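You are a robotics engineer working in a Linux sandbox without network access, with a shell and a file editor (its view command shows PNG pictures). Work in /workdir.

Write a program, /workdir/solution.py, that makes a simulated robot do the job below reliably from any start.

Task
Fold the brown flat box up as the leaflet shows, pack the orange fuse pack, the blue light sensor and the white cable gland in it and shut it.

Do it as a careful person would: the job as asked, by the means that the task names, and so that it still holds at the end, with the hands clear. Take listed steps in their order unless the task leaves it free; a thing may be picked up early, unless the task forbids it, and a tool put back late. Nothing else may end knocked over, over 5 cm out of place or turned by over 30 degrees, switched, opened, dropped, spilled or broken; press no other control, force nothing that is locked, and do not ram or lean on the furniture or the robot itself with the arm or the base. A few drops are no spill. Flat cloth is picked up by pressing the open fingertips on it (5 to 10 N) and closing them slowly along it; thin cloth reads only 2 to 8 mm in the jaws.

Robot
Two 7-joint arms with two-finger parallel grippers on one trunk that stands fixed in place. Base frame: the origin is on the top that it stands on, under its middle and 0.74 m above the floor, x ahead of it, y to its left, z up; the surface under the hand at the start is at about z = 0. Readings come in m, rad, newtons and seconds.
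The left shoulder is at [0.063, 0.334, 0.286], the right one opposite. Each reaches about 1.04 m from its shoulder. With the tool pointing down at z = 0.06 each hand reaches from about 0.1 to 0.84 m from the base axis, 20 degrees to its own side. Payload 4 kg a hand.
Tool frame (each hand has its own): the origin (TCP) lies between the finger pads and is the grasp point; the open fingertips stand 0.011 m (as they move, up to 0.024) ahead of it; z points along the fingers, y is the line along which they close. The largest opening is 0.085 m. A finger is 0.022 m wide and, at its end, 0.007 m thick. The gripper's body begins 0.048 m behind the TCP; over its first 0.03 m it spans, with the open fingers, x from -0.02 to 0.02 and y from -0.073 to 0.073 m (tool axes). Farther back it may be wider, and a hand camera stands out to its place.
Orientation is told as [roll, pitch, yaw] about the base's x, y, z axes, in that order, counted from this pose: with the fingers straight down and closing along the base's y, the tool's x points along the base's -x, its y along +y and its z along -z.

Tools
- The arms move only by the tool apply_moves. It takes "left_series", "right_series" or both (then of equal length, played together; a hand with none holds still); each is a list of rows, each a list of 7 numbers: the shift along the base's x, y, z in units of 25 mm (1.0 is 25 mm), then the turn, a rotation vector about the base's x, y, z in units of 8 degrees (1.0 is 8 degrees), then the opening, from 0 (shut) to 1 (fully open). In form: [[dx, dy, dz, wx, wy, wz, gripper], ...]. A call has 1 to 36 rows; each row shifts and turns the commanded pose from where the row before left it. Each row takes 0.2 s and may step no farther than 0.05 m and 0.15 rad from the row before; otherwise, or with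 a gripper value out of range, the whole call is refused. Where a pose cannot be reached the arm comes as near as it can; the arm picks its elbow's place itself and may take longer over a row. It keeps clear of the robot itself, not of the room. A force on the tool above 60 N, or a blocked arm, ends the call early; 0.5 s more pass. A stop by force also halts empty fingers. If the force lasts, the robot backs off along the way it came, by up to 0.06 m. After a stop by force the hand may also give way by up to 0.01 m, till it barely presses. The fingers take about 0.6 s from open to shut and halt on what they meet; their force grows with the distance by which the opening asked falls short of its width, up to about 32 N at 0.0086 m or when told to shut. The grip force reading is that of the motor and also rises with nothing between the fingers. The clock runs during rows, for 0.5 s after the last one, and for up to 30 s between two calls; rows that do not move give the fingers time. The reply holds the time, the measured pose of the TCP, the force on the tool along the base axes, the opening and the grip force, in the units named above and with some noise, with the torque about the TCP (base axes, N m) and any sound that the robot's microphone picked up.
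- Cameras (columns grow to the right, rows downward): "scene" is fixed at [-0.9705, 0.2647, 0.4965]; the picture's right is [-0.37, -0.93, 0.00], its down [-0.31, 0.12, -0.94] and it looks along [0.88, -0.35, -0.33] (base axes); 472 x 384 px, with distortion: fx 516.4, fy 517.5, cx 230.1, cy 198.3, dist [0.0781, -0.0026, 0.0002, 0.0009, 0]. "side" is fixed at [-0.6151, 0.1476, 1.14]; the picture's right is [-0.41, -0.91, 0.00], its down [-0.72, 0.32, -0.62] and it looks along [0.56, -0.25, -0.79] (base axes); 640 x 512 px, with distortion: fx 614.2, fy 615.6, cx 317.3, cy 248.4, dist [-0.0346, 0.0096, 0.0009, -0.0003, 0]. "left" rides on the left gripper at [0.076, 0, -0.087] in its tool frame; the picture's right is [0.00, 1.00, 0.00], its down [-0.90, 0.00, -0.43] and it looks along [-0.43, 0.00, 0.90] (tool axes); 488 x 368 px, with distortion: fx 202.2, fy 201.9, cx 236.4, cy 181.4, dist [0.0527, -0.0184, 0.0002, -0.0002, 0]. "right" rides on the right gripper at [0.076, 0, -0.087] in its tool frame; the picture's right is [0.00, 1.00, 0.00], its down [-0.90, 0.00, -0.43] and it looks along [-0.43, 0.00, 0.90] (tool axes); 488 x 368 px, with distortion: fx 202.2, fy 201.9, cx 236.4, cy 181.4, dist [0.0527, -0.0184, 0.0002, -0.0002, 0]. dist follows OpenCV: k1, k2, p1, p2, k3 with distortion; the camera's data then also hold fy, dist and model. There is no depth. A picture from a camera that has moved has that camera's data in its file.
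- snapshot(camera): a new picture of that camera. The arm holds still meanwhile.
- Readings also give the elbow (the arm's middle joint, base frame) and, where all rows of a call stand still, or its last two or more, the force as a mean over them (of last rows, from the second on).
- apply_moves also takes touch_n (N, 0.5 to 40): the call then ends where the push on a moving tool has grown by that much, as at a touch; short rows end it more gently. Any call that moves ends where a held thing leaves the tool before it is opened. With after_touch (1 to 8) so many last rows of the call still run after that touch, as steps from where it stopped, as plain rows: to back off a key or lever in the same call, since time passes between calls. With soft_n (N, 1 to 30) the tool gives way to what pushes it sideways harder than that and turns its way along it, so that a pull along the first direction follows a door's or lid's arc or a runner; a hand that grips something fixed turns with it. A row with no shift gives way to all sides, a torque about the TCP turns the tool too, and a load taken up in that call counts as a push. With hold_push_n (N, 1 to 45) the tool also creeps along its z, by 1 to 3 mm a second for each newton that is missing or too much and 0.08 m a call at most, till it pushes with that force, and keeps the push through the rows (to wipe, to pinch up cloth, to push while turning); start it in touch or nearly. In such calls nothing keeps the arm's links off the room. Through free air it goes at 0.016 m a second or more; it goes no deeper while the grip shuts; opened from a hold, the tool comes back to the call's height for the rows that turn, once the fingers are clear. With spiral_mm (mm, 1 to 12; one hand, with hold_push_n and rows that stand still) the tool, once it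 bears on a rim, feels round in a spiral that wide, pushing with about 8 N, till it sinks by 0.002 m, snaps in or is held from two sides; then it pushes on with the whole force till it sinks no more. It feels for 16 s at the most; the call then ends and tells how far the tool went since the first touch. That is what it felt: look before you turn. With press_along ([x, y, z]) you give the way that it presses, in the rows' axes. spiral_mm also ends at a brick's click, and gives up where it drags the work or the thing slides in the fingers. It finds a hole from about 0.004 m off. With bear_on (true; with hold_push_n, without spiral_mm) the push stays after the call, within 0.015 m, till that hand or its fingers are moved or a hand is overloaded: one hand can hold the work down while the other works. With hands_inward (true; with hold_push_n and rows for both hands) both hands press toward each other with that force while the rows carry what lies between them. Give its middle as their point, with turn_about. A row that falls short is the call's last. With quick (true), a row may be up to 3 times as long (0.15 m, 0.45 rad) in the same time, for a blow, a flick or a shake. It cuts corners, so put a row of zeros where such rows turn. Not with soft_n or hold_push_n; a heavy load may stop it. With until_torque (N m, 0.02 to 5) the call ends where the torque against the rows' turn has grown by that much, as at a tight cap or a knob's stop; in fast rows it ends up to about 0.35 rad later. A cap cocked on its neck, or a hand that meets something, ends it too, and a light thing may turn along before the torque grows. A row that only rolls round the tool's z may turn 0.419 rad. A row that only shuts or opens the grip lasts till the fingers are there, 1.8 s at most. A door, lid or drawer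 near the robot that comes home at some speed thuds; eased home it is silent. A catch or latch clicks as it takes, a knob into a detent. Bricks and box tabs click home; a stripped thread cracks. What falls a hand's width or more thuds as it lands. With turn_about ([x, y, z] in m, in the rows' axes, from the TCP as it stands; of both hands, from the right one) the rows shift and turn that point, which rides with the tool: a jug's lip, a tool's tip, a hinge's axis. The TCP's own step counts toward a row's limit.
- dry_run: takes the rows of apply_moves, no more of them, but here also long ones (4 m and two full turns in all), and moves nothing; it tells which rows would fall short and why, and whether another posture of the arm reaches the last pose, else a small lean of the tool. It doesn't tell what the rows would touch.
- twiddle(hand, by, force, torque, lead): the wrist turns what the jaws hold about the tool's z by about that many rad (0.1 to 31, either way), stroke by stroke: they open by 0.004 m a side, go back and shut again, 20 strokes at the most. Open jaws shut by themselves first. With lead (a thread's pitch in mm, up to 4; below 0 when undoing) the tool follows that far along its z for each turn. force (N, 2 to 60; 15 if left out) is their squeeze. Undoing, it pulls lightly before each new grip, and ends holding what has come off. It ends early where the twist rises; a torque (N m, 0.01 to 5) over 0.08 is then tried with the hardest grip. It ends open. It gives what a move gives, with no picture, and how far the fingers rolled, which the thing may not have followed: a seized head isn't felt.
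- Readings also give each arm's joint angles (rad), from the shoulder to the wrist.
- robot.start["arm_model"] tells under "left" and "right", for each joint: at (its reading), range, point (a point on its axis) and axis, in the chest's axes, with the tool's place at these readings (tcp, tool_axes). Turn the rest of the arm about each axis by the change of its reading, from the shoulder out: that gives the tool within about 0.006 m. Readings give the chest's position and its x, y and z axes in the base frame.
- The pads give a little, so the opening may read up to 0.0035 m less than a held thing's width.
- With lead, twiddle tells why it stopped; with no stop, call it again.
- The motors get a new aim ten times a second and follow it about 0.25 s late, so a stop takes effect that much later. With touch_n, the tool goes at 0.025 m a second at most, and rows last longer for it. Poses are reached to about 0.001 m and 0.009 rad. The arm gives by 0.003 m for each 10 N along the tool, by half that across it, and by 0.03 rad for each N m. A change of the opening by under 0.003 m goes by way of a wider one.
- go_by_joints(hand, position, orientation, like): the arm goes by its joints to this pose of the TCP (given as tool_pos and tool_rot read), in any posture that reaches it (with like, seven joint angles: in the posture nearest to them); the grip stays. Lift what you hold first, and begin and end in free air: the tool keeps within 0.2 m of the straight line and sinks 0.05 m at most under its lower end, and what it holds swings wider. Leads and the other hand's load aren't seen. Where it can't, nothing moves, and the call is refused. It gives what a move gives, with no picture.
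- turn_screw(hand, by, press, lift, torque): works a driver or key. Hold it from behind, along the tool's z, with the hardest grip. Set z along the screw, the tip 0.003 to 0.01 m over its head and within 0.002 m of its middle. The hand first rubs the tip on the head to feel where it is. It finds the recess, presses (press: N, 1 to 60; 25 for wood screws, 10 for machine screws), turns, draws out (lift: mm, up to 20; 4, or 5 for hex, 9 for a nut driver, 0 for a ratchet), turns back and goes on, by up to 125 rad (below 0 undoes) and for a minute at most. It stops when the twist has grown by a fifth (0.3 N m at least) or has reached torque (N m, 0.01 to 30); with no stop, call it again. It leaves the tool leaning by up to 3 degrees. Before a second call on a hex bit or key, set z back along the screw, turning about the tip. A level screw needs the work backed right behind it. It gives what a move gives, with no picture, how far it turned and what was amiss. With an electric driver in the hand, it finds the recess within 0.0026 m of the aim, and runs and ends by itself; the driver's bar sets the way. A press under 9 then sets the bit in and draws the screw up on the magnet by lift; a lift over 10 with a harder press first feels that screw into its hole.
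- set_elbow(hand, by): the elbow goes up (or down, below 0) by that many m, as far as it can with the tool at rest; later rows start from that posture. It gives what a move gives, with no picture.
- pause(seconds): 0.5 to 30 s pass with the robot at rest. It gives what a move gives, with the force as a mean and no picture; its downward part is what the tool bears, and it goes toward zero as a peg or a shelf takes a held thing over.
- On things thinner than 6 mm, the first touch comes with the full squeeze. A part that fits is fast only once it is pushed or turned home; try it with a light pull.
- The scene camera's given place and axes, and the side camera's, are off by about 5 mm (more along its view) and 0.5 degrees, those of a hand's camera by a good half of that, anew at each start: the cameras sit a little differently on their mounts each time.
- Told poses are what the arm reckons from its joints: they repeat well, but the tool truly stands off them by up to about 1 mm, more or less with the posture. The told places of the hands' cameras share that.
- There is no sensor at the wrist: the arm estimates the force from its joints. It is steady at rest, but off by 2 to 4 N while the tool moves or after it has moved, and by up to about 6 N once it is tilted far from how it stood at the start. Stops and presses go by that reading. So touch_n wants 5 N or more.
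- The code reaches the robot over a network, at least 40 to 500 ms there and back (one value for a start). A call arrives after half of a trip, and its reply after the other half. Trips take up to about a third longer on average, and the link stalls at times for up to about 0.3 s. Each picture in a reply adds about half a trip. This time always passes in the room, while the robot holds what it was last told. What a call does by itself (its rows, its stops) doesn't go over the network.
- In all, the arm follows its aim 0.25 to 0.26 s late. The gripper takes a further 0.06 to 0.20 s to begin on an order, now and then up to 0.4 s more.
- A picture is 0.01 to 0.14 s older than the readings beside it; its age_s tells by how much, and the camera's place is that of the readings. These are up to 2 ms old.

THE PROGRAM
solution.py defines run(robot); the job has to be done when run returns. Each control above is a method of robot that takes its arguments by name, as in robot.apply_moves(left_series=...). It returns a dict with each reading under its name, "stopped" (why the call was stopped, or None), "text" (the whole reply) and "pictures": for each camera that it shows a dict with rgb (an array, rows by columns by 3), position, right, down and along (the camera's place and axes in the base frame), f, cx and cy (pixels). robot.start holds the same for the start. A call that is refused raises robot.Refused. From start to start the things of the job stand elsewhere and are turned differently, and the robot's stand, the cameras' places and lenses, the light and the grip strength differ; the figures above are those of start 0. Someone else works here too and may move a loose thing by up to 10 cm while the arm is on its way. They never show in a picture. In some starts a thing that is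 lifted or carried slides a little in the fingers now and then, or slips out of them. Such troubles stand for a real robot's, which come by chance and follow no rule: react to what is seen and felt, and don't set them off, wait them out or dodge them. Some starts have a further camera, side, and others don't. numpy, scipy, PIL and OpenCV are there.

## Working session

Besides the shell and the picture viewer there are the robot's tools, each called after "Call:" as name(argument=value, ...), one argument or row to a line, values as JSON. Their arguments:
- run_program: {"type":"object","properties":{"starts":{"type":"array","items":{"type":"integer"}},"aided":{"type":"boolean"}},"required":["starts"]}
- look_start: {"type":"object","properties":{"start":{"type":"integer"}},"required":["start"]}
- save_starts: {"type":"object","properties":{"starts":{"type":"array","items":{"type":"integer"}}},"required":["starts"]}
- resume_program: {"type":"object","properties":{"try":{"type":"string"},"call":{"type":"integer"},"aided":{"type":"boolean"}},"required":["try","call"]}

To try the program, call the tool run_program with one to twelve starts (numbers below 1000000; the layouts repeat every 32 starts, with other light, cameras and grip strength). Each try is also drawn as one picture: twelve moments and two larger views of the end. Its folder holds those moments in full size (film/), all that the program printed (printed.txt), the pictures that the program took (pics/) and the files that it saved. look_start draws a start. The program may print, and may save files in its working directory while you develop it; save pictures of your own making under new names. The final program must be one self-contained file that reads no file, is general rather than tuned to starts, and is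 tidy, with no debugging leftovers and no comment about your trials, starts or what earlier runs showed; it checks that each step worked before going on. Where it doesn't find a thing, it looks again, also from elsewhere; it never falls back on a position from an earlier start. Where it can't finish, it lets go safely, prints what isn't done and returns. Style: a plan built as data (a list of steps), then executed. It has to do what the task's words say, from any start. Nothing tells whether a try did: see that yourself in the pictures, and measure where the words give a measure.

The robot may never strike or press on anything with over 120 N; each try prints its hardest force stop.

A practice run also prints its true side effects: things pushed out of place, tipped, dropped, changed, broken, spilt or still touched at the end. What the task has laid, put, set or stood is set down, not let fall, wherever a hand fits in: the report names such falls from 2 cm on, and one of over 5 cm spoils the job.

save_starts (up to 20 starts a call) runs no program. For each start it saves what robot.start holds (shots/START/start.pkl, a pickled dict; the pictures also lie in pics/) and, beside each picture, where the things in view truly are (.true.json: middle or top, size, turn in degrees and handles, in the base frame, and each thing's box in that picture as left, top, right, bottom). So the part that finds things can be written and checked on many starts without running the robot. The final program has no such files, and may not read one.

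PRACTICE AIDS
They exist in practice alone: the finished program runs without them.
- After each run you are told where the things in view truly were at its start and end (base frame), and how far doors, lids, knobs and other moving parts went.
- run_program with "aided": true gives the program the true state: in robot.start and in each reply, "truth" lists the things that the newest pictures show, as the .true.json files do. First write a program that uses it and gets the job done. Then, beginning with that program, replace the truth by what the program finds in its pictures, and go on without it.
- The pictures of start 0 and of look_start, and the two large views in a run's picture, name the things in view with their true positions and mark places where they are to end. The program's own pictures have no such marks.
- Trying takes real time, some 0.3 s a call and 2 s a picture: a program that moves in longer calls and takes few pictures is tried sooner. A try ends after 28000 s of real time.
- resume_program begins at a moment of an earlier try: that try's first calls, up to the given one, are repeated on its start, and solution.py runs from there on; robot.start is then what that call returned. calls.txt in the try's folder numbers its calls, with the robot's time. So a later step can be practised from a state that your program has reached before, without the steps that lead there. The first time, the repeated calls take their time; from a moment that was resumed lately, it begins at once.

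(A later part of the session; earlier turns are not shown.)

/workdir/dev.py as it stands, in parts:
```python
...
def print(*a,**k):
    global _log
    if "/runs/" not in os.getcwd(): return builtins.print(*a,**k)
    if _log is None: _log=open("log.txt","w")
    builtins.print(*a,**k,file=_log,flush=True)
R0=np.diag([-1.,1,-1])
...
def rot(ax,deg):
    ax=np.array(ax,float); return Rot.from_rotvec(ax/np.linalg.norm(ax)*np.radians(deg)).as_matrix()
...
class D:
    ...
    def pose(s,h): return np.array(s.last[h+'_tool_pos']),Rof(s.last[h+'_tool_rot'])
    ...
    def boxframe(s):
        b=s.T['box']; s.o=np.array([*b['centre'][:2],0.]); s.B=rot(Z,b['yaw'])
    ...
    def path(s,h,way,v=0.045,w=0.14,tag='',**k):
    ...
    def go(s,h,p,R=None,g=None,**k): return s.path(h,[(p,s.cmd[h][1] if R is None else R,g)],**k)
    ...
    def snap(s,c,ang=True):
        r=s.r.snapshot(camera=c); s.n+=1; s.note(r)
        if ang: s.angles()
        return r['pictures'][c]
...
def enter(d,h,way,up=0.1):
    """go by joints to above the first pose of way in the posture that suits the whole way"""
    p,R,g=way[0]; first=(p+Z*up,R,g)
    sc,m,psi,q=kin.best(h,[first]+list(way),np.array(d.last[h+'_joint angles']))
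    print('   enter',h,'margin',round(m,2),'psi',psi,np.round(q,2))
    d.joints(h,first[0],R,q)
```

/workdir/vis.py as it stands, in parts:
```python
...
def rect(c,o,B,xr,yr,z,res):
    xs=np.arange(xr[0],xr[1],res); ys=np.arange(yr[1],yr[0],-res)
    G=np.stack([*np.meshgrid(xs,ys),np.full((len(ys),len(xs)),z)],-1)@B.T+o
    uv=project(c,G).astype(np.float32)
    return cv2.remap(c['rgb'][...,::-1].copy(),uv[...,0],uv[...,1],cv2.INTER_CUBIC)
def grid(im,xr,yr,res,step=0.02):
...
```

Call:
run_program(
  starts=[31],
)

```text
start 31: the program crashed; ended at 0 s after 0 calls; force stops 0; side effects: none; picture: runs/012_start31/film.png
truly, at the start (base frame, m): brown flat box middle [0.274, -0.14, 0.002], turned 171.0 degrees; orange fuse pack middle [0.137, 0.072, 0.009], turned 93.0 degrees; brown flat box inside top [0.274, -0.142, 0.003], turned 171.0 degrees; blue light sensor middle [0.258, 0.113, 0.009], turned 137.0 degrees; white cable gland middle [0.068, 0.075, 0.01], turned 66.0 degrees; brown flat box left back ear middle [0.379, -0.264, 0.002], turned to 0.0 degrees (shut 90.0, open 0.0); brown flat box left side middle [0.395, -0.158, 0.002], turned to 0.0 degrees (shut 90.0, open 0.0); brown flat box left lid wing middle [0.353, -0.367, 0.002], turned to 0.0 degrees (shut 90.0, open 0.0); brown flat box left front ear middle [0.411, -0.052, 0.002], turned to -0.0 degrees (shut 90.0, open 0.0); brown flat box inner wall middle [0.299, 0.023, 0.002], turned to -0.0 degrees (shut 90.0, open 0.0); brown flat box wall top middle [0.295, -0.005, 0.002], turned to -0.0 degrees (shut 90.0, open 0.0); brown flat box back wall middle [0.258, -0.246, 0.002], turned to -0.0 degrees (shut 90.0, open 0.0); brown flat box front wall middle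 [0.29, -0.034, 0.002], turned to -0.0 degrees (shut 90.0, open 0.0); brown flat box lid middle [0.243, -0.347, 0.002], turned to 0.0 degrees (shut 90.0, open 0.0); brown flat box lid flap middle [0.228, -0.443, 0.002], turned to 0.0 degrees (shut 90.0, open 0.0); brown flat box right front ear middle [0.17, -0.015, 0.002], turned to -0.0 degrees (shut 90.0, open 0.0)
truly, at the end (base frame, m): brown flat box middle [0.274, -0.14, 0.002], turned 171.0 degrees; orange fuse pack middle [0.137, 0.072, 0.009], turned 93.0 degrees; brown flat box inside top [0.274, -0.142, 0.003], turned 171.0 degrees; blue light sensor middle [0.258, 0.113, 0.009], turned 137.0 degrees; white cable gland middle [0.068, 0.075, 0.01], turned 66.0 degrees; brown flat box left back ear middle [0.379, -0.264, 0.002], turned to 0.0 degrees (shut 90.0, open 0.0); brown flat box left side middle [0.395, -0.158, 0.002], turned to 0.0 degrees (shut 90.0, open 0.0); brown flat box left lid wing middle [0.353, -0.367, 0.002], turned to 0.0 degrees (shut 90.0, open 0.0); brown flat box left front ear middle [0.411, -0.052, 0.002], turned to -0.0 degrees (shut 90.0, open 0.0); brown flat box inner wall middle [0.299, 0.023, 0.002], turned to -0.0 degrees (shut 90.0, open 0.0); brown flat box wall top middle [0.295, -0.005, 0.002], turned to -0.0 degrees (shut 90.0, open 0.0); brown flat box back wall middle [0.258, -0.246, 0.002], turned to -0.0 degrees (shut 90.0, open 0.0); brown flat box front wall middle [0.29, -0.034, 0.002], turned to -0.0 degrees (shut 90.0, open 0.0); brown flat box lid middle [0.243, -0.347, 0.002], turned to 0.0 degrees (shut 90.0, open 0.0); brown flat box lid flap middle [0.228, -0.443, 0.002], turned to 0.0 degrees (shut 90.0, open 0.0); brown flat box right front ear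 middle [0.17, -0.015, 0.002], turned to -0.0 degrees (shut 90.0, open 0.0)
truly, parts that move: brown flat box left back ear turns from 90 (shut) to 0 (open) degrees: 0 at the start, 0 to 0 on the way, 0 at the end; brown flat box left side turns from 90 (shut) to 0 (open) degrees: 0 at the start, 0 to 0 on the way, 0 at the end; brown flat box left lid wing turns from 90 (shut) to 0 (open) degrees: 0 at the start, 0 to 0 on the way, 0 at the end; brown flat box left front ear turns from 90 (shut) to 0 (open) degrees: -0 at the start, -0 to -0 on the way, -0 at the end; brown flat box inner wall turns from 90 (shut) to 0 (open) degrees: -0 at the start, -0 to -0 on the way, -0 at the end; brown flat box wall top turns from 90 (shut) to 0 (open) degrees: -0 at the start, -0 to -0 on the way, -0 at the end; brown flat box back wall turns from 90 (shut) to 0 (open) degrees: -0 at the start, -0 to -0 on the way, -0 at the end; brown flat box front wall turns from 90 (shut) to 0 (open) degrees: -0 at the start, -0 to -0 on the way, -0 at the end
Traceback (most recent call last):
  File "solution.py", line 9, in run
    d=D(robot); d.boxframe(); out=[]
                ~~~~~~~~~~^^
  File "/workdir/dev.py", line 33, in boxframe
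    b=s.T['box']; s.o=np.array([*b['centre'][:2],0.]); s.B=rot(Z,b['yaw'])
      ~~~^^^^^^^
KeyError: 'box'
```

```bash
cd /workdir; ls; cat dev.py; echo ------; cat kin.py; echo -----; cat solution.py
```

```text
__pycache__
dev.py
kin.py
lastlog
pics
runs
sheet
shots
solution.py
start0
tab.py
vis.py
import numpy as np, time, os, pickle, json, cv2
from scipy.spatial.transform import Rotation as Rot
np.set_printoptions(precision=4,suppress=True,linewidth=160)
import builtins
_log=None
def print(*a,**k):
    global _log
    if "/runs/" not in os.getcwd(): return builtins.print(*a,**k)
    if _log is None: _log=open("log.txt","w")
    builtins.print(*a,**k,file=_log,flush=True)
R0=np.diag([-1.,1,-1])
def Rof(rpy): return Rot.from_euler('xyz',rpy).as_matrix()@R0
def rot(ax,deg):
    ax=np.array(ax,float); return Rot.from_rotvec(ax/np.linalg.norm(ax)*np.radians(deg)).as_matrix()
X,Y,Z=np.eye(3)
def tip(w): return 0.011+np.sqrt(0.0575**2-(0.037-(0.085-w)/2)**2)-0.044
def frame(z,y):
    z=np.array(z,float);z/=np.linalg.norm(z);y=np.array(y,float);y=y-z*(y@z);y/=np.linalg.norm(y)
    return np.array([np.cross(y,z),y,z]).T
class D:
    def __init__(s,robot):
        s.r=robot; s.last=robot.start; s.T={}; s.n=0
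        s.cmd={h:[*s.pose(h),min(0.085,s.last[h+'_gripper_width'])] for h in('left','right')}
        s.note(robot.start)
    def note(s,r):
        t=r.get('truth') or []
        if isinstance(t,dict): t=t.get('things',t)
        for x in t: s.T[x['name'].replace('brown flat box','').strip() or 'box']=x
        s.seen=[x['name'].replace('brown flat box','').strip() or 'box' for x in t]
    def pose(s,h): return np.array(s.last[h+'_tool_pos']),Rof(s.last[h+'_tool_rot'])
    def force(s,h): return np.array(s.last[h+'_wrist_force'])
    def boxframe(s):
        b=s.T['box']; s.o=np.array([*b['centre'][:2],0.]); s.B=rot(Z,b['yaw'])
    def W(s,p): return s.o+s.B@np.array(p,float)
    def L(s,p): return s.B.T@(np.array(p)-s.o)
    def rows(s,h,way,v=0.045,w=0.14):
        p,R,g=s.cmd[h]; out=[]
        for q,Q,gg in way:
            gg=g if gg is None else gg
            d=np.array(q)-p; r=Rot.from_matrix(Q@R.T).as_rotvec()
            n=int(max(1,np.ceil(np.linalg.norm(d)/v),np.ceil(np.linalg.norm(r)/w)))
            for i in range(n): out.append([*map(float,d/n/0.025),*map(float,np.degrees(r)/n/8),float(np.clip((g+(gg-g)*(i+1)/n)/0.085,0,1))])
            p,R,g=np.array(q,float),Q,gg
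        return out,[p,R,g]
    def path(s,h,way,v=0.045,w=0.14,tag='',**k):
        rows,end=s.rows(h,way,v,w)
        for i in range(0,len(rows),36):
            s.last=s.r.apply_moves(**{h+'_series':rows[i:i+36]},**k); s.n+=1; s.note(s.last)
            odd=[l for l in s.last['text'].split('\n') if not l.startswith(('left_','right_','chest','clock')) and 'joints allow' not in l]
            if s.last['stopped'] or odd: print('   !!',s.last['stopped'],odd)
            if s.last['stopped'] or any('reach' in l for l in odd):
                end=[*s.pose(h),end[2]]; break
        s.cmd[h]=end; s.show(h,tag)
        return s.last
    def show(s,h,tag=''):
        p,R=s.pose(h)
        print(f"#{s.n} t{s.last['clock']} {tag} {h[0]} p",s.L(p),'err',np.round(1000*s.B.T@(p-s.cmd[h][0]),1),'F',np.round(s.B.T@s.force(h),1),'w',s.last[h+'_gripper_width'],s.last[h+'_grip_force'])
    def go(s,h,p,R=None,g=None,**k): return s.path(h,[(p,s.cmd[h][1] if R is None else R,g)],**k)
    def joints(s,h,p,R,like=None):
        k={} if like is None else {'like':[float(x) for x in like]}
        s.last=s.r.go_by_joints(hand=h,position=[float(x) for x in p],orientation=[float(x) for x in Rot.from_matrix(R@R0).as_euler('xyz')],**k); s.n+=1
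        s.cmd[h]=[np.array(p),R,s.cmd[h][2]]; s.show(h,'joints'); print('    q',s.last[h+'_joint angles'])
    def snap(s,c,ang=True):
        r=s.r.snapshot(camera=c); s.n+=1; s.note(r)
        if ang: s.angles()
        return r['pictures'][c]
    def angles(s):
        b=s.T['box']
        print('     box',np.round(1000*s.L(b['centre'])),b['yaw'],b['tilt'],{k:s.T[k]['now'] for k in s.seen if 'now' in s.T[k]})
def pinch(d,hinge,u,a,az,phi,w,sgn=1):
    """A's inner tip corner at hinge+a*u, height az; phi>0 raises B (outer finger). mm, deg"""
    u=np.array(u,float); c,s_=np.cos(np.radians(phi)),np.sin(np.radians(phi))
    y=u*c+Z*s_; z=-Z*c+u*s_; w=w/1000
    p=np.array(hinge,float)/1000+u*a/1000+Z*az/1000+y*w/2-z*tip(w)
    return d.W(p),d.B@frame(z,y*sgn),w
def corner(d,p,z,y,w=0.,at=(0,0)):
    """pose putting tool point (at_x, at_y, tip) [mm] at box point p [mm]"""
    R=d.B@frame(z,y); return d.W(np.array(p,float)/1000)-R@[at[0]/1000,at[1]/1000,tip(w/1000)],R,w/1000
def lean(u,deg): return np.array(u,float)*np.sin(np.radians(deg))-Z*np.cos(np.radians(deg))
def variant(): return int(os.getcwd().split('start')[-1].split('_')[0])//32
import kin
def enter(d,h,way,up=0.1):
    """go by joints to above the first pose of way in the posture that suits the whole way"""
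    p,R,g=way[0]; first=(p+Z*up,R,g)
    sc,m,psi,q=kin.best(h,[first]+list(way),np.array(d.last[h+'_joint angles']))
    print('   enter',h,'margin',round(m,2),'psi',psi,np.round(q,2))
    d.joints(h,first[0],R,q)
------
import numpy as np
UP,FORE,HAND=0.4208,0.3144,0.3095
SH={'left':np.array([0.06,0.33,0.2858]),'right':np.array([0.06,-0.33,0.2858])}
SG={'left':np.array([-1,1,1,1,1,1,1.]),'right':np.array([1,1,-1,1,-1,1,-1.])}
LO=np.array([-3.054,-2.199,-3.054,0.035,-3.054,-2.042,-3.054]);HI=np.array([3.054,2.199,3.054,2.5307,3.054,2.042,3.054])
FL=np.diag([-1.,-1,1])
def Rz(a):
    c,s=np.cos(a),np.sin(a);R=np.zeros(np.shape(a)+(3,3));R[...,0,0]=c;R[...,1,1]=c;R[...,0,1]=-s;R[...,1,0]=s;R[...,2,2]=1;return R
def Ry(a):
    c,s=np.cos(a),np.sin(a);R=np.zeros(np.shape(a)+(3,3));R[...,0,0]=c;R[...,2,2]=c;R[...,0,2]=s;R[...,2,0]=-s;R[...,1,1]=1;return R
def wrap(a): return (a+np.pi)%(2*np.pi)-np.pi
def fk(h,q):
    t=np.asarray(q)*SG[h]
    A=Rz(t[...,0])@Ry(t[...,1]);B=A@Rz(t[...,2])@Ry(t[...,3]);C=B@Rz(t[...,4])@Ry(t[...,5])@Rz(t[...,6])@FL
    E=SH[h]+UP*A[...,2];W=E+FORE*B[...,2]
    return E,W,W+HAND*C[...,2],C
def ik(h,p,R,psi,s2=1,s6=1):
    """psi: 0 = elbow up. broadcasts"""
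    W=p-HAND*R[...,2]-SH[h];d=np.linalg.norm(W,axis=-1,keepdims=True);n=W/d
    dc=np.clip(d,0.11,UP+FORE-1e-6)
    a=(UP**2-FORE**2+dc**2)/(2*dc);r=np.sqrt(np.maximum(UP**2-a*a,0))
    v=np.array([0,0,1.])-n*n[...,2:];v/=np.linalg.norm(v,axis=-1,keepdims=True)+1e-12;w=np.cross(n,v)
    psi=np.asarray(psi)[...,None]
    u=(a*n+r*(np.cos(psi)*v+np.sin(psi)*w))/UP;f=(dc*n-UP*u)/FORE
    t2=s2*np.arccos(np.clip(u[...,2],-1,1));t1=np.arctan2(s2*u[...,1],s2*u[...,0])
    A=Rz(t1)@Ry(t2);fl=np.einsum('...ji,...j->...i',A,f)
    t3=np.arctan2(fl[...,1],fl[...,0]);t4=np.arccos(np.clip(fl[...,2],-1,1))
    L=np.swapaxes(A@Rz(t3)@Ry(t4),-1,-2)@R@FL
    t6=s6*np.arccos(np.clip(L[...,2,2],-1,1));t5=np.arctan2(s6*L[...,1,2],s6*L[...,0,2]);t7=np.arctan2(s6*L[...,2,1],-s6*L[...,2,0])
    return np.stack([t1,t2,t3,t4,t5,t6,t7],-1)*SG[h]
def margin(q): return np.minimum(q-LO,HI-q).min(-1)
def best(h,way,cur=None):
    p=np.array([w[0] for w in way]);R=np.array([w[1] for w in way]);out=[]
    for s2 in(1,-1):
      for s6 in(1,-1):
        for psi in np.radians(np.arange(-70,71,10)):
            q=np.unwrap(ik(h,p,R,psi,s2,s6),axis=0)
            m=margin(q).min()
            out.append((min(m,0.4)-0.15*abs(psi)-(0 if cur is None else 0.02*np.abs(q[0]-cur).sum()),m,np.degrees(psi),q[0]))
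    return max(out,key=lambda o:o[0])
if __name__=='__main__':
    import pickle
    d=pickle.load(open('shots/3/start.pkl','rb'))
    for h in SH:
        q=np.array(d[h+'_joint angles']);E,W,p,R=fk(h,q);print(p,d[h+'_tool_pos'],E,d[h+'_elbow'],R.round(3))
        for s2 in(1,-1):
          for s6 in (1,-1):
            qq=ik(h,p,R,0.2,s2,s6);print(qq.round(2),np.abs(fk(h,qq)[2]-p).max(),np.abs(fk(h,qq)[3]-R).max())
-----
import sys; sys.path.insert(0,'/workdir')
from dev import *
def camR(along,up):
    a=np.array(along,float);a/=np.linalg.norm(a)
    r=np.cross(a,up);r/=np.linalg.norm(r);d=np.cross(a,r)
    C=np.array([[0,1,0],[-0.9026,0,-0.4305],[-0.4305,0,0.9026]]).T
    return np.array([r,d,a]).T@C.T
def run(robot):
    d=D(robot); d.boxframe(); out=[]
    pr=np.array([0.42,-0.2,0.15])
    enter(d,'right',[(pr,R0,0.085)],0)
    R=camR(-Y,(0,0,1)); cam=pr+[0,0.33,0.07]
    enter(d,'left',[(cam-R@[0.076,0,-0.087],R,0.085)],0)
    for yaw in (0,-90):
        for g in (0.085,0.03,0):
            d.path('right',[(pr,rot(Z,yaw)@R0,g)]*4)
            out.append((d.snap('left',0),d.pose('right'),g))
    # the mast and the arm base
    R=camR((-1,-0.3,-0.1),(0,0,1)); cam=np.array([0.35,0.1,0.2])
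    enter(d,'left',[(cam-R@[0.076,0,-0.087],R,0.085)],0)
    out.append((d.snap('left',0),None,None))
    pickle.dump(out,open('hand.pkl','wb'))
```

```bash
cd /workdir; cat vis.py; cat sheet; cat lastlog; cat tab.py; ls runs; ls shots/31 shots/31/*; python3 -c "
import json,glob
f=glob.glob('shots/31/pics/*side*.true.json')[0]
print(json.dumps(json.load(open(f)))[:6000])"
```

```text
import numpy as np, cv2, pickle, json
from dev import *
def project(c,P):
    Q=(P-c['position'])@np.array([c['right'],c['down'],c['along']]).T
    z=np.maximum(Q[...,2],1e-6); x=Q[...,0]/z; y=Q[...,1]/z
    k1,k2,p1,p2,k3=c['dist']; r2=np.minimum(x*x+y*y,3); k=1+k1*r2+k2*r2*r2+k3*r2**3
    return np.stack([c['f']*(x*k+2*p1*x*y+p2*(r2+2*x*x))+c['cx'],c['fy']*(y*k+p1*(r2+2*y*y)+2*p2*x*y)+c['cy']],-1)
def rect(c,o,B,xr,yr,z,res):
    xs=np.arange(xr[0],xr[1],res); ys=np.arange(yr[1],yr[0],-res)
    G=np.stack([*np.meshgrid(xs,ys),np.full((len(ys),len(xs)),z)],-1)@B.T+o
    uv=project(c,G).astype(np.float32)
    return cv2.remap(c['rgb'][...,::-1].copy(),uv[...,0],uv[...,1],cv2.INTER_CUBIC)
def grid(im,xr,yr,res,step=0.02):
    im=im.copy()
    for x in np.arange(np.ceil(xr[0]/step)*step,xr[1],step):
        for y in np.arange(np.ceil(yr[0]/step)*step,yr[1],step):
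            cv2.drawMarker(im,(int(round((x-xr[0])/res)),int(round((yr[1]-y)/res))),(255,0,0),0,5)
        cv2.putText(im,f'{x*1000:.0f}',(int((x-xr[0])/res)-10,12),0,0.4,(0,255,255))
    for y in np.arange(np.ceil(yr[0]/step)*step,yr[1],step): cv2.putText(im,f'{y*1000:.0f}',(0,int((yr[1]-y)/res)+4),0,0.4,(0,255,255))
    return im
#!/usr/bin/env python3
import sys,glob,cv2,numpy as np
# sheet [cols] [scale] [pattern] [run]
cols=int(sys.argv[1]); sc=float(sys.argv[2]); pat=sys.argv[3] if len(sys.argv)>3 else '*'
d=sys.argv[4] if len(sys.argv)>4 else sorted(glob.glob('/workdir/runs/*'))[-1]
if not d.startswith('/'): d=glob.glob(f'/workdir/runs/{d}*')[0]
fs=sorted(f for p in pat.split(',') for f in glob.glob(f'{d}/pics/{p}.png') if '/000_' not in f or p.startswith('000'))
ims=[]
for f in fs:
    im=cv2.imread(f); im=cv2.resize(im,(int(488*sc),int(368*sc)),interpolation=cv2.INTER_CUBIC)
    cv2.putText(im,f.split('/')[-1][:-4],(4,16),0,0.55,(0,255,255),1); ims.append(im)
while len(ims)%cols: ims.append(np.zeros_like(ims[0]))
cv2.imwrite('/workdir/pics/s.png',np.vstack([np.hstack(ims[i:i+cols]) for i in range(0,len(ims),cols)])); print(d,len(fs))
#!/bin/bash
d=$(ls -d runs/* | tail -1); echo $d; sed -e "s/'//g; s/right \(side\|front\|back\|lid\)/R\1/g; s/left \(side\|front\|back\|lid\)/L\1/g; s/front ear/fe/g; s/back ear/be/g; s/lid wing/wing/g" $d/log.txt
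import json,glob,pickle,numpy as np
for s in range(32):
    T={}
    for f in glob.glob(f'shots/{s}/pics/*.true.json'):
        for t in json.load(open(f))['things']: T[t['name']]=t
    d=pickle.load(open(f'shots/{s}/start.pkl','rb'))
    b=T.get('brown flat box'); i=T.get('brown flat box inside')
    print(s,list(d['pictures']),'L',d['left_tool_pos'],'R',d['right_tool_pos'], d['chest position'])
    for n,t in T.items():
        print('    ',n,{k:v for k,v in t.items() if k in('centre','top','size','yaw','pivot','axis','handles')}) if (s<4 or 'box ' not in n or 'inside' in n) else None
003_start0
004_start25
005_start25
006_start31
007_start31
008_start31
009_start31
010_start31
011_start1
012_start31
shots/31/start.pkl

shots/31:
pics
start.pkl

shots/31/pics:
000_left.json
000_left.png
000_left.true.json
000_right.json
000_right.png
000_right.true.json
000_scene.json
000_scene.png
000_scene.true.json
000_side.json
000_side.png
000_side.true.json
{"time_s": 0.0, "things": [{"name": "brown flat box", "centre": [0.274, -0.14, 0.002], "size": [0.193, 0.163, 0.003], "yaw": 171.0, "tilt": 0, "foot_top_z": [0.0, 0.003], "box": [236, 204, 369, 300]}, {"name": "orange fuse pack", "centre": [0.137, 0.072, 0.009], "size": [0.062, 0.038, 0.017], "yaw": 93.0, "tilt": 0, "foot_top_z": [0.0, 0.017], "box": [272, 338, 315, 383]}, {"name": "brown flat box inside", "top": [0.274, -0.142, 0.003], "size": [0.166, 0.126], "yaw": 171.0}, {"name": "blue light sensor", "centre": [0.258, 0.113, 0.009], "size": [0.062, 0.037, 0.018], "yaw": 137.0, "tilt": 0, "foot_top_z": [0.0, 0.018], "box": [204, 321, 230, 358]}, {"name": "white cable gland", "centre": [0.068, 0.075, 0.01], "size": [0.038, 0.02, 0.023], "yaw": 66.0, "tilt": 30, "foot_top_z": [-0.005, 0.025], "box": [316, 373, 343, 395]}, {"name":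 "brown flat box left back ear", "centre": [0.379, -0.264, 0.002], "handles": [[0.365, -0.284, 0.002]], "moves": "turns", "axis": [-0.99, 0.15, 0.0], "pivot": [0.384, -0.236, 0.002], "now": 0.0, "shut_open": [90.0, 0.0], "box": [279, 183, 314, 204]}, {"name": "brown flat box left side", "centre": [0.395, -0.158, 0.002], "moves": "turns", "axis": [-0.15, -0.99, 0.0], "pivot": [0.37, -0.155, 0.002], "now": 0.0, "shut_open": [90.0, 0.0], "box": [220, 194, 295, 243]}, {"name": "brown flat box left lid wing", "centre": [0.353, -0.367, 0.002], "handles": [[0.366, -0.381, 0.002]], "moves": "turns", "axis": [-0.15, -0.99, 0.0], "pivot": [0.334, -0.361, 0.002], "now": 0.0, "shut_open": [90.0, 0.0], "box": [314, 158, 360, 192]}, {"name": "brown flat box left front ear", "centre": [0.411, -0.052, 0.002], "handles": [[0.404, -0.028, 0.002]], "moves": "turns", "axis": [0.99, -0.15, 0.0], "pivot": [0.407, -0.081, 0.002], "now": -0.0, "shut_open": [90.0, 0.0], "box": [199, 232, 236, 260]}, {"name": "brown flat box inner wall", "centre": [0.299, 0.023, 0.002], "handles": [[0.301, 0.04, 0.002]], "moves": "turns", "axis": [0.99, -0.15, 0.0], "pivot": [0.295, -0.002, 0.002], "now": -0.0, "shut_open": [90.0, 0.0], "box": [192, 261, 284, 334]}, {"name": "brown flat box wall top", "centre": [0.295, -0.005, 0.002], "moves": "turns", "axis": [0.99, -0.15, 0.0], "pivot": [0.294, -0.009, 0.002], "now": -0.0, "shut_open": [90.0, 0.0], "box": [213, 259, 286, 318]}, {"name": "brown flat box back wall", "centre": [0.258, -0.246, 0.002], "moves": "turns", "axis": [-0.99, 0.15, 0.0], "pivot": [0.262, -0.221, 0.002], "now": -0.0, "shut_open": [90.0, 0.0], "box": [297, 192, 386, 250]}, {"name": "brown flat box front wall", "centre": [0.29, -0.034, 0.002], "moves": "turns", "axis": [0.99, -0.15, 0.0], "pivot":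 [0.286, -0.059, 0.002], "now": -0.0, "shut_open": [90.0, 0.0], "box": [214, 244, 309, 318]}, {"name": "brown flat box lid", "centre": [0.243, -0.347, 0.002], "moves": "turns", "axis": [-0.99, 0.15, 0.0], "pivot": [0.254, -0.271, 0.002], "now": 0.0, "shut_open": [90.0, 0.0], "box": [316, 162, 431, 235]}, {"name": "brown flat box lid flap", "centre": [0.228, -0.443, 0.002], "handles": [[0.226, -0.457, 0.002]], "moves": "turns", "axis": [-0.99, 0.15, 0.0], "pivot": [0.231, -0.422, 0.002], "now": 0.0, "shut_open": [90.0, 0.0], "box": [364, 156, 435, 196]}, {"name": "brown flat box right front ear", "centre": [0.17, -0.015, 0.002], "handles": [[0.177, 0.006, 0.002]], "moves": "turns", "axis": [0.99, -0.15, 0.0], "pivot": [0.165, -0.044, 0.002], "now": -0.0, "shut_open": [90.0, 0.0], "box": [287, 299, 331, 332]}]}
```

Call:
run_program(
  starts=[31],
  aided=true,
)

```text
start 31: the program crashed; ended at 2 s after 2 calls; force stops 0; side effects: none; picture: runs/013_start31/film.png
truly, at the start (base frame, m): brown flat box middle [0.274, -0.14, 0.002], turned 171.0 degrees; orange fuse pack middle [0.137, 0.072, 0.009], turned 93.0 degrees; brown flat box inside top [0.274, -0.142, 0.003], turned 171.0 degrees; blue light sensor middle [0.258, 0.113, 0.009], turned 137.0 degrees; white cable gland middle [0.068, 0.075, 0.01], turned 66.0 degrees; brown flat box left back ear middle [0.379, -0.264, 0.002], turned to 0.0 degrees (shut 90.0, open 0.0); brown flat box left side middle [0.395, -0.158, 0.002], turned to 0.0 degrees (shut 90.0, open 0.0); brown flat box left lid wing middle [0.353, -0.367, 0.002], turned to 0.0 degrees (shut 90.0, open 0.0); brown flat box left front ear middle [0.411, -0.052, 0.002], turned to -0.0 degrees (shut 90.0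, open 0.0); brown flat box inner wall middle [0.299, 0.023, 0.002], turned to -0.0 degrees (shut 90.0, open 0.0); brown flat box wall top middle [0.295, -0.005, 0.002], turned to -0.0 degrees (shut 90.0, open 0.0); brown flat box back wall middle [0.258, -0.246, 0.002], turned to -0.0 degrees (shut 90.0, open 0.0); brown flat box front wall middle [0.29, -0.034, 0.002], turned to -0.0 degrees (shut 90.0, open 0.0); brown flat box lid middle [0.243, -0.347, 0.002], turned to 0.0 degrees (shut 90.0, open 0.0); brown flat box lid flap middle [0.228, -0.443, 0.002], turned to 0.0 degrees (shut 90.0, open 0.0); brown flat box right front ear middle [0.17, -0.015, 0.002], turned to -0.0 degrees (shut 90.0, open 0.0)
truly, at the end (base frame, m): brown flat box middle [0.274, -0.14, 0.002], turned 171.0 degrees; orange fuse pack middle [0.137, 0.072, 0.009], turned 93.0 degrees; brown flat box inside top [0.274, -0.142, 0.003], turned 171.0 degrees; blue light sensor middle [0.258, 0.113, 0.009], turned 137.0 degrees; white cable gland middle [0.068, 0.075, 0.01], turned 66.0 degrees; brown flat box left side middle [0.395, -0.158, 0.002], turned to 0.0 degrees (shut 90.0, open 0.0); brown flat box left back ear middle [0.379, -0.264, 0.002], turned to 0.0 degrees (shut 90.0, open 0.0); brown flat box left front ear middle [0.411, -0.052, 0.002], turned to -0.0 degrees (shut 90.0, open 0.0); brown flat box back wall middle [0.258, -0.246, 0.002], turned to -0.0 degrees (shut 90.0, open 0.0); brown flat box left lid wing middle [0.353, -0.367, 0.002], turned to 0.0 degrees (shut 90.0, open 0.0); brown flat box front wall middle [0.29, -0.034, 0.002], turned to -0.0 degrees (shut 90.0, open 0.0); brown flat box lid middle [0.243, -0.347, 0.002], turned to 0.0 degrees (shut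 90.0, open 0.0); brown flat box wall top middle [0.295, -0.005, 0.002], turned to -0.0 degrees (shut 90.0, open 0.0); brown flat box inner wall middle [0.299, 0.023, 0.002], turned to -0.0 degrees (shut 90.0, open 0.0); brown flat box right side middle [0.153, -0.122, 0.002], turned to 0.0 degrees (shut 90.0, open 0.0); brown flat box right back ear middle [0.137, -0.227, 0.002], turned to 0.0 degrees (shut 90.0, open 0.0)
truly, parts that move: brown flat box left back ear turns from 90 (shut) to 0 (open) degrees: 0 at the start, 0 to 0 on the way, 0 at the end; brown flat box left side turns from 90 (shut) to 0 (open) degrees: 0 at the start, 0 to 0 on the way, 0 at the end; brown flat box left lid wing turns from 90 (shut) to 0 (open) degrees: 0 at the start, 0 to 0 on the way, 0 at the end; brown flat box left front ear turns from 90 (shut) to 0 (open) degrees: -0 at the start, -0 to -0 on the way, -0 at the end; brown flat box inner wall turns from 90 (shut) to 0 (open) degrees: -0 at the start, -0 to -0 on the way, -0 at the end; brown flat box wall top turns from 90 (shut) to 0 (open) degrees: -0 at the start, -0 to -0 on the way, -0 at the end; brown flat box back wall turns from 90 (shut) to 0 (open) degrees: -0 at the start, -0 to -0 on the way, -0 at the end; brown flat box front wall turns from 90 (shut) to 0 (open) degrees: -0 at the start, -0 to -0 on the way, -0 at the end
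Traceback (most recent call last):
  File "solution.py", line 13, in run
    enter(d,'left',[(cam-R@[0.076,0,-0.087],R,0.085)],0)
    ~~~~~^^^^^^^^^^^^^^^^^^^^^^^^^^^^^^^^^^^^^^^^^^^^^^^
  File "/workdir/dev.py", line 87, in enter
    d.joints(h,first[0],R,q)
    ~~~~~~~~^^^^^^^^^^^^^^^^
  File "/workdir/dev.py", line 61, in joints
    s.last=s.r.go_by_joints(hand=h,position=[float(x) for x in p],orientation=[float(x) for x in Rot.from_matrix(R@R0).as_euler('xyz')],**k); s.n+=1
           ~~~~~~~~~~~~~~~~^^^^^^^^^^^^^^^^^^^^^^^^^^^^^^^^^^^^^^^^^^^^^^^^^^^^^^^^^^^^^^^^^^^^^^^^^^^^^^^^^^^^^^^^^^^^^^^^^^^^^^^^^^^^^^^^^
Refused: it found no way there; nothing moved
```

View /workdir/start0/pics/000_side.png

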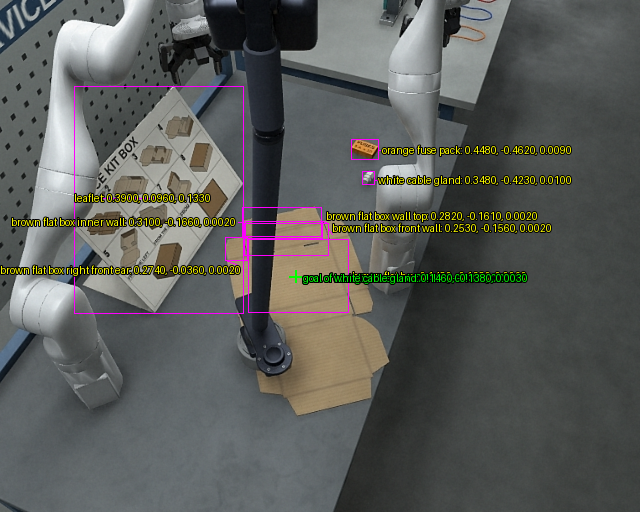

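```bash
cd /workdir; ls runs/010_start31; cat > solution.py <<'E'
import sys; sys.path.insert(0,'/workdir')
from dev import *
def camR(along,up):
    a=np.array(along,float);a/=np.linalg.norm(a)
    r=np.cross(a,up);r/=np.linalg.norm(r);d=np.cross(a,r)
    C=np.array([[0,1,0],[-0.9026,0,-0.4305],[-0.4305,0,0.9026]]).T
    return np.array([r,d,a]).T@C.T
def run(robot):
    d=D(robot); d.boxframe(); out=[]
    print(robot.start['left_tool_pos'],robot.start['right_tool_pos'],robot.start['left_joint angles'])
    pr=np.array([0.42,-0.2,0.15])
    enter(d,'right',[(pr,R0,0.085)],0)
    R=camR(-Y,(0,0,1)); cam=pr+[0,0.33,0.07]
    for R in (camR(-Y,(0,0,-1)),camR(-Y,(0,0,1)),camR(-Y,(1,0,0)),camR(-Y,(-1,0,0))):
        try:
            enter(d,'left',[(cam-R@[0.076,0,-0.087],R,0.085)],0); break
        except robot.Refused as e: print(e)
    for yaw in (0,-90):
        for g in (0.085,0.03,0):
            d.path('right',[(pr,rot(Z,yaw)@R0,g)]*4)
            out.append((d.snap('left',0),d.pose('right'),g))
    pickle.dump(out,open('hand.pkl','wb'))
    d.go('right',pr+[0,-0.1,0.1])
    R2=rot(Z,-70)@R; cam=np.array([0.35,0.12,0.2])
    d.go('left',cam-R2@[0.076,0,-0.087],R2)
    out.append((d.snap('left',0),None,None))
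    pickle.dump(out,open('hand.pkl','wb'))
E
```

```text
calls.txt
film
film.png
log.txt
pics
printed.txt
solution.py
```

Call:
run_program(
  starts=[31],
  aided=true,
)

```text
start 31: the program ran to its end; ended at 28 s after 17 calls; force stops 0; side effects: none; picture: runs/014_start31/film.png
truly, at the start (base frame, m): brown flat box middle [0.274, -0.14, 0.002], turned 171.0 degrees; orange fuse pack middle [0.137, 0.072, 0.009], turned 93.0 degrees; brown flat box inside top [0.274, -0.142, 0.003], turned 171.0 degrees; blue light sensor middle [0.258, 0.113, 0.009], turned 137.0 degrees; white cable gland middle [0.068, 0.075, 0.01], turned 66.0 degrees; brown flat box left back ear middle [0.379, -0.264, 0.002], turned to 0.0 degrees (shut 90.0, open 0.0); brown flat box left side middle [0.395, -0.158, 0.002], turned to 0.0 degrees (shut 90.0, open 0.0); brown flat box left lid wing middle [0.353, -0.367, 0.002], turned to 0.0 degrees (shut 90.0, open 0.0); brown flat box left front ear middle [0.411, -0.052, 0.002], turned to -0.0 degrees (shut 90.0, open 0.0); brown flat box inner wall middle [0.299, 0.023, 0.002], turned to -0.0 degrees (shut 90.0, open 0.0); brown flat box wall top middle [0.295, -0.005, 0.002], turned to -0.0 degrees (shut 90.0, open 0.0); brown flat box back wall middle [0.258, -0.246, 0.002], turned to -0.0 degrees (shut 90.0, open 0.0); brown flat box front wall middle [0.29, -0.034, 0.002], turned to -0.0 degrees (shut 90.0, open 0.0); brown flat box lid middle [0.243, -0.347, 0.002], turned to 0.0 degrees (shut 90.0, open 0.0); brown flat box lid flap middle [0.228, -0.443, 0.002], turned to 0.0 degrees (shut 90.0, open 0.0); brown flat box right front ear middle [0.17, -0.015, 0.002], turned to -0.0 degrees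 (shut 90.0, open 0.0)
truly, at the end (base frame, m): brown flat box middle [0.274, -0.14, 0.002], turned 171.0 degrees; orange fuse pack middle [0.137, 0.072, 0.009], turned 93.0 degrees; brown flat box inside top [0.274, -0.142, 0.003], turned 171.0 degrees; blue light sensor middle [0.258, 0.113, 0.009], turned 137.0 degrees; white cable gland middle [0.068, 0.075, 0.01], turned 66.0 degrees; brown flat box inner wall middle [0.299, 0.023, 0.002], turned to -0.0 degrees (shut 90.0, open 0.0); brown flat box wall top middle [0.295, -0.005, 0.002], turned to -0.0 degrees (shut 90.0, open 0.0); brown flat box left back ear middle [0.379, -0.264, 0.002], turned to 0.0 degrees (shut 90.0, open 0.0); brown flat box right front ear middle [0.17, -0.015, 0.002], turned to -0.0 degrees (shut 90.0, open 0.0); brown flat box front wall middle [0.29, -0.034, 0.002], turned to -0.0 degrees (shut 90.0, open 0.0); brown flat box left lid wing middle [0.353, -0.367, 0.002], turned to 0.0 degrees (shut 90.0, open 0.0); brown flat box left side middle [0.395, -0.158, 0.002], turned to 0.0 degrees (shut 90.0, open 0.0); brown flat box back wall middle [0.258, -0.246, 0.002], turned to -0.0 degrees (shut 90.0, open 0.0); brown flat box lid middle [0.243, -0.347, 0.002], turned to 0.0 degrees (shut 90.0, open 0.0); brown flat box left front ear middle [0.411, -0.052, 0.002], turned to -0.0 degrees (shut 90.0, open 0.0); brown flat box right side middle [0.153, -0.122, 0.002], turned to 0.0 degrees (shut 90.0, open 0.0)
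truly, parts that move: brown flat box left back ear turns from 90 (shut) to 0 (open) degrees: 0 at the start, 0 to 0 on the way, 0 at the end; brown flat box left side turns from 90 (shut) to 0 (open) degrees: 0 at the start, 0 to 0 on the way, 0 at the end; brown flat box left lid wing turns from 90 (shut) to 0 (open) degrees: 0 at the start, 0 to 0 on the way, 0 at the end; brown flat box left front ear turns from 90 (shut) to 0 (open) degrees: -0 at the start, -0 to -0 on the way, -0 at the end; brown flat box inner wall turns from 90 (shut) to 0 (open) degrees: -0 at the start, -0 to -0 on the way, -0 at the end; brown flat box wall top turns from 90 (shut) to 0 (open) degrees: -0 at the start, -0 to -0 on the way, -0 at the end; brown flat box back wall turns from 90 (shut) to 0 (open) degrees: -0 at the start, -0 to -0 on the way, -0 at the end; brown flat box front wall turns from 90 (shut) to 0 (open) degrees: -0 at the start, -0 to -0 on the way, -0 at the end
```

```bash
cd /workdir; ./lastlog; cat runs/010_start31/solution.py; cat > /tmp/h.py <<'E'
import sys; sys.path.insert(0,'/workdir')
from vis import *
import glob
out=pickle.load(open(glob.glob('/workdir/runs/014*/hand.pkl')[0],'rb'))
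ims=[]
for c,(p,R),g in [out[i] for i in (2,3,5)]:
    B=np.array([[1,0,0],[0,0,1],[0,-1,0.]]).T
    xr,yr=(-0.13,0.13),(-0.04,0.34)
    ims.append(grid(rect(c,p,B,xr,yr,0,0.0005),xr,yr,0.0005))
cv2.imwrite('/workdir/pics/s.png',np.hstack(ims))
cv2.imwrite('/workdir/pics/t.png',cv2.resize(out[-1][0]['rgb'][...,::-1],None,fx=2,fy=2))
E
python3 /tmp/h.py
```

```text
runs/014_start31
[0.4495, 0.0973, 0.2623] [0.4782, -0.2587, 0.2422] [0.199, 0.433, -0.504, 1.513, 0.215, 1.251, 2.41]
   enter right margin 0.48 psi 10.0 [ 0.04  0.4  -0.41  1.96  0.22  0.83  2.57]
#1 t2.1 joints r p [-0.1535  0.0367  0.1502] err [0.1 0.3 0.2] F [-0.3 -0.7 -0.2] w 0.0852 0.0
    q [0.03, 0.419, -0.421, 1.943, 0.229, 0.829, 2.573]
   enter left margin 0.42 psi 0.0 [ 0.09  0.5  -0.    2.11  1.74 -1.15  2.55]
#2 t9.7 joints l p [-0.119  -0.1795  0.2508] err [ 0.4  0.1 -0.3] F [-3.1  0.7  0.6] w 0.0852 0.1
    q [0.052, 0.499, -0.045, 2.108, 1.745, -1.124, 2.546]
#3 t11.2  r p [-0.1537  0.0368  0.1503] err [-0.2  0.4  0.3] F [-0.4 -0.7 -0.3] w 0.0852 0.0
#5 t13.6  r p [-0.1537  0.0368  0.1502] err [-0.2  0.4  0.2] F [ 0.1 -0.4 -0.4] w 0.0303 0.1
#7 t15.5  r p [-0.1537  0.0368  0.1502] err [-0.2  0.4  0.2] F [ 0.2 -0.5 -0.3] w 0.0 34.0
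#9 t19.3  r p [-0.154   0.0368  0.1498] err [-0.5  0.3 -0.2] F [-0.6 -1.3 -0.3] w 0.0852 0.1
#11 t21.3  r p [-0.154   0.0368  0.1498] err [-0.5  0.3 -0.2] F [-0.7 -1.5 -0.5] w 0.0303 0.0
#13 t23.3  r p [-0.154   0.0368  0.1498] err [-0.5  0.3 -0.2] F [-1.  -1.6 -0.5] w 0.0 34.2
#15 t25.0  r p [-0.1684  0.1356  0.2504] err [0.8 0.4 0.4] F [ 0.4 -0.8 -1.7] w 0.0 33.4
#16 t27.6  l p [ 0.0627 -0.2148  0.2313] err [-0.2 -0.1  0.2] F [-4.   0.3 -0.7] w 0.0852 0.1
import sys; sys.path.insert(0,'/workdir')
from dev import *
def run(robot):
    d=D(robot); d.boxframe()
    zl=(-0.6,0.5,-1);yl=(0,1,0.5)
    C=lambda *a,**k: corner(d,*a,**k)
    d.path('left',[C((-20,0,100),zl,(-1,0,0)),C((-20,0,15),zl,(-1,0,0))])
    d.path('left',[C((-20,0,-3),zl,(-1,0,0))],v=0.005)
    ang=lambda: d.T['left side']['now']
    def P(r,h,al=0): return C((-96.5-r,0,h),lean(X,al),(0,-1,0),0,(11,0))
    def A(r,th,al=0): t=np.radians(th); return P(r*np.cos(t),r*np.sin(t),al)
    def st(tag,*way,v=0.005):
        d.path('right',list(way),v=v,w=0.08,tag=tag); print('       ang',ang(),np.round(d.L(d.T['box']['centre'])*1000),d.T['box']['yaw'],'holder',np.round(d.B.T@d.force('left'),1))
    enter(d,'right',[P(58,8),P(40,20)])
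    d.path('right',[P(58,60),P(58,8)]); d.snap('right')
    st('low',P(58,-0.3))
    for r in (48,44,40): st(f'r{r}',P(r,-0.3))
    for th in (4,8,12,16,20,25,30,40): st(f'th{th}',A(40,th),v=0.002)
    d.snap('right',0); d.snap('side',0)
    st('rel',A(58,40))
```

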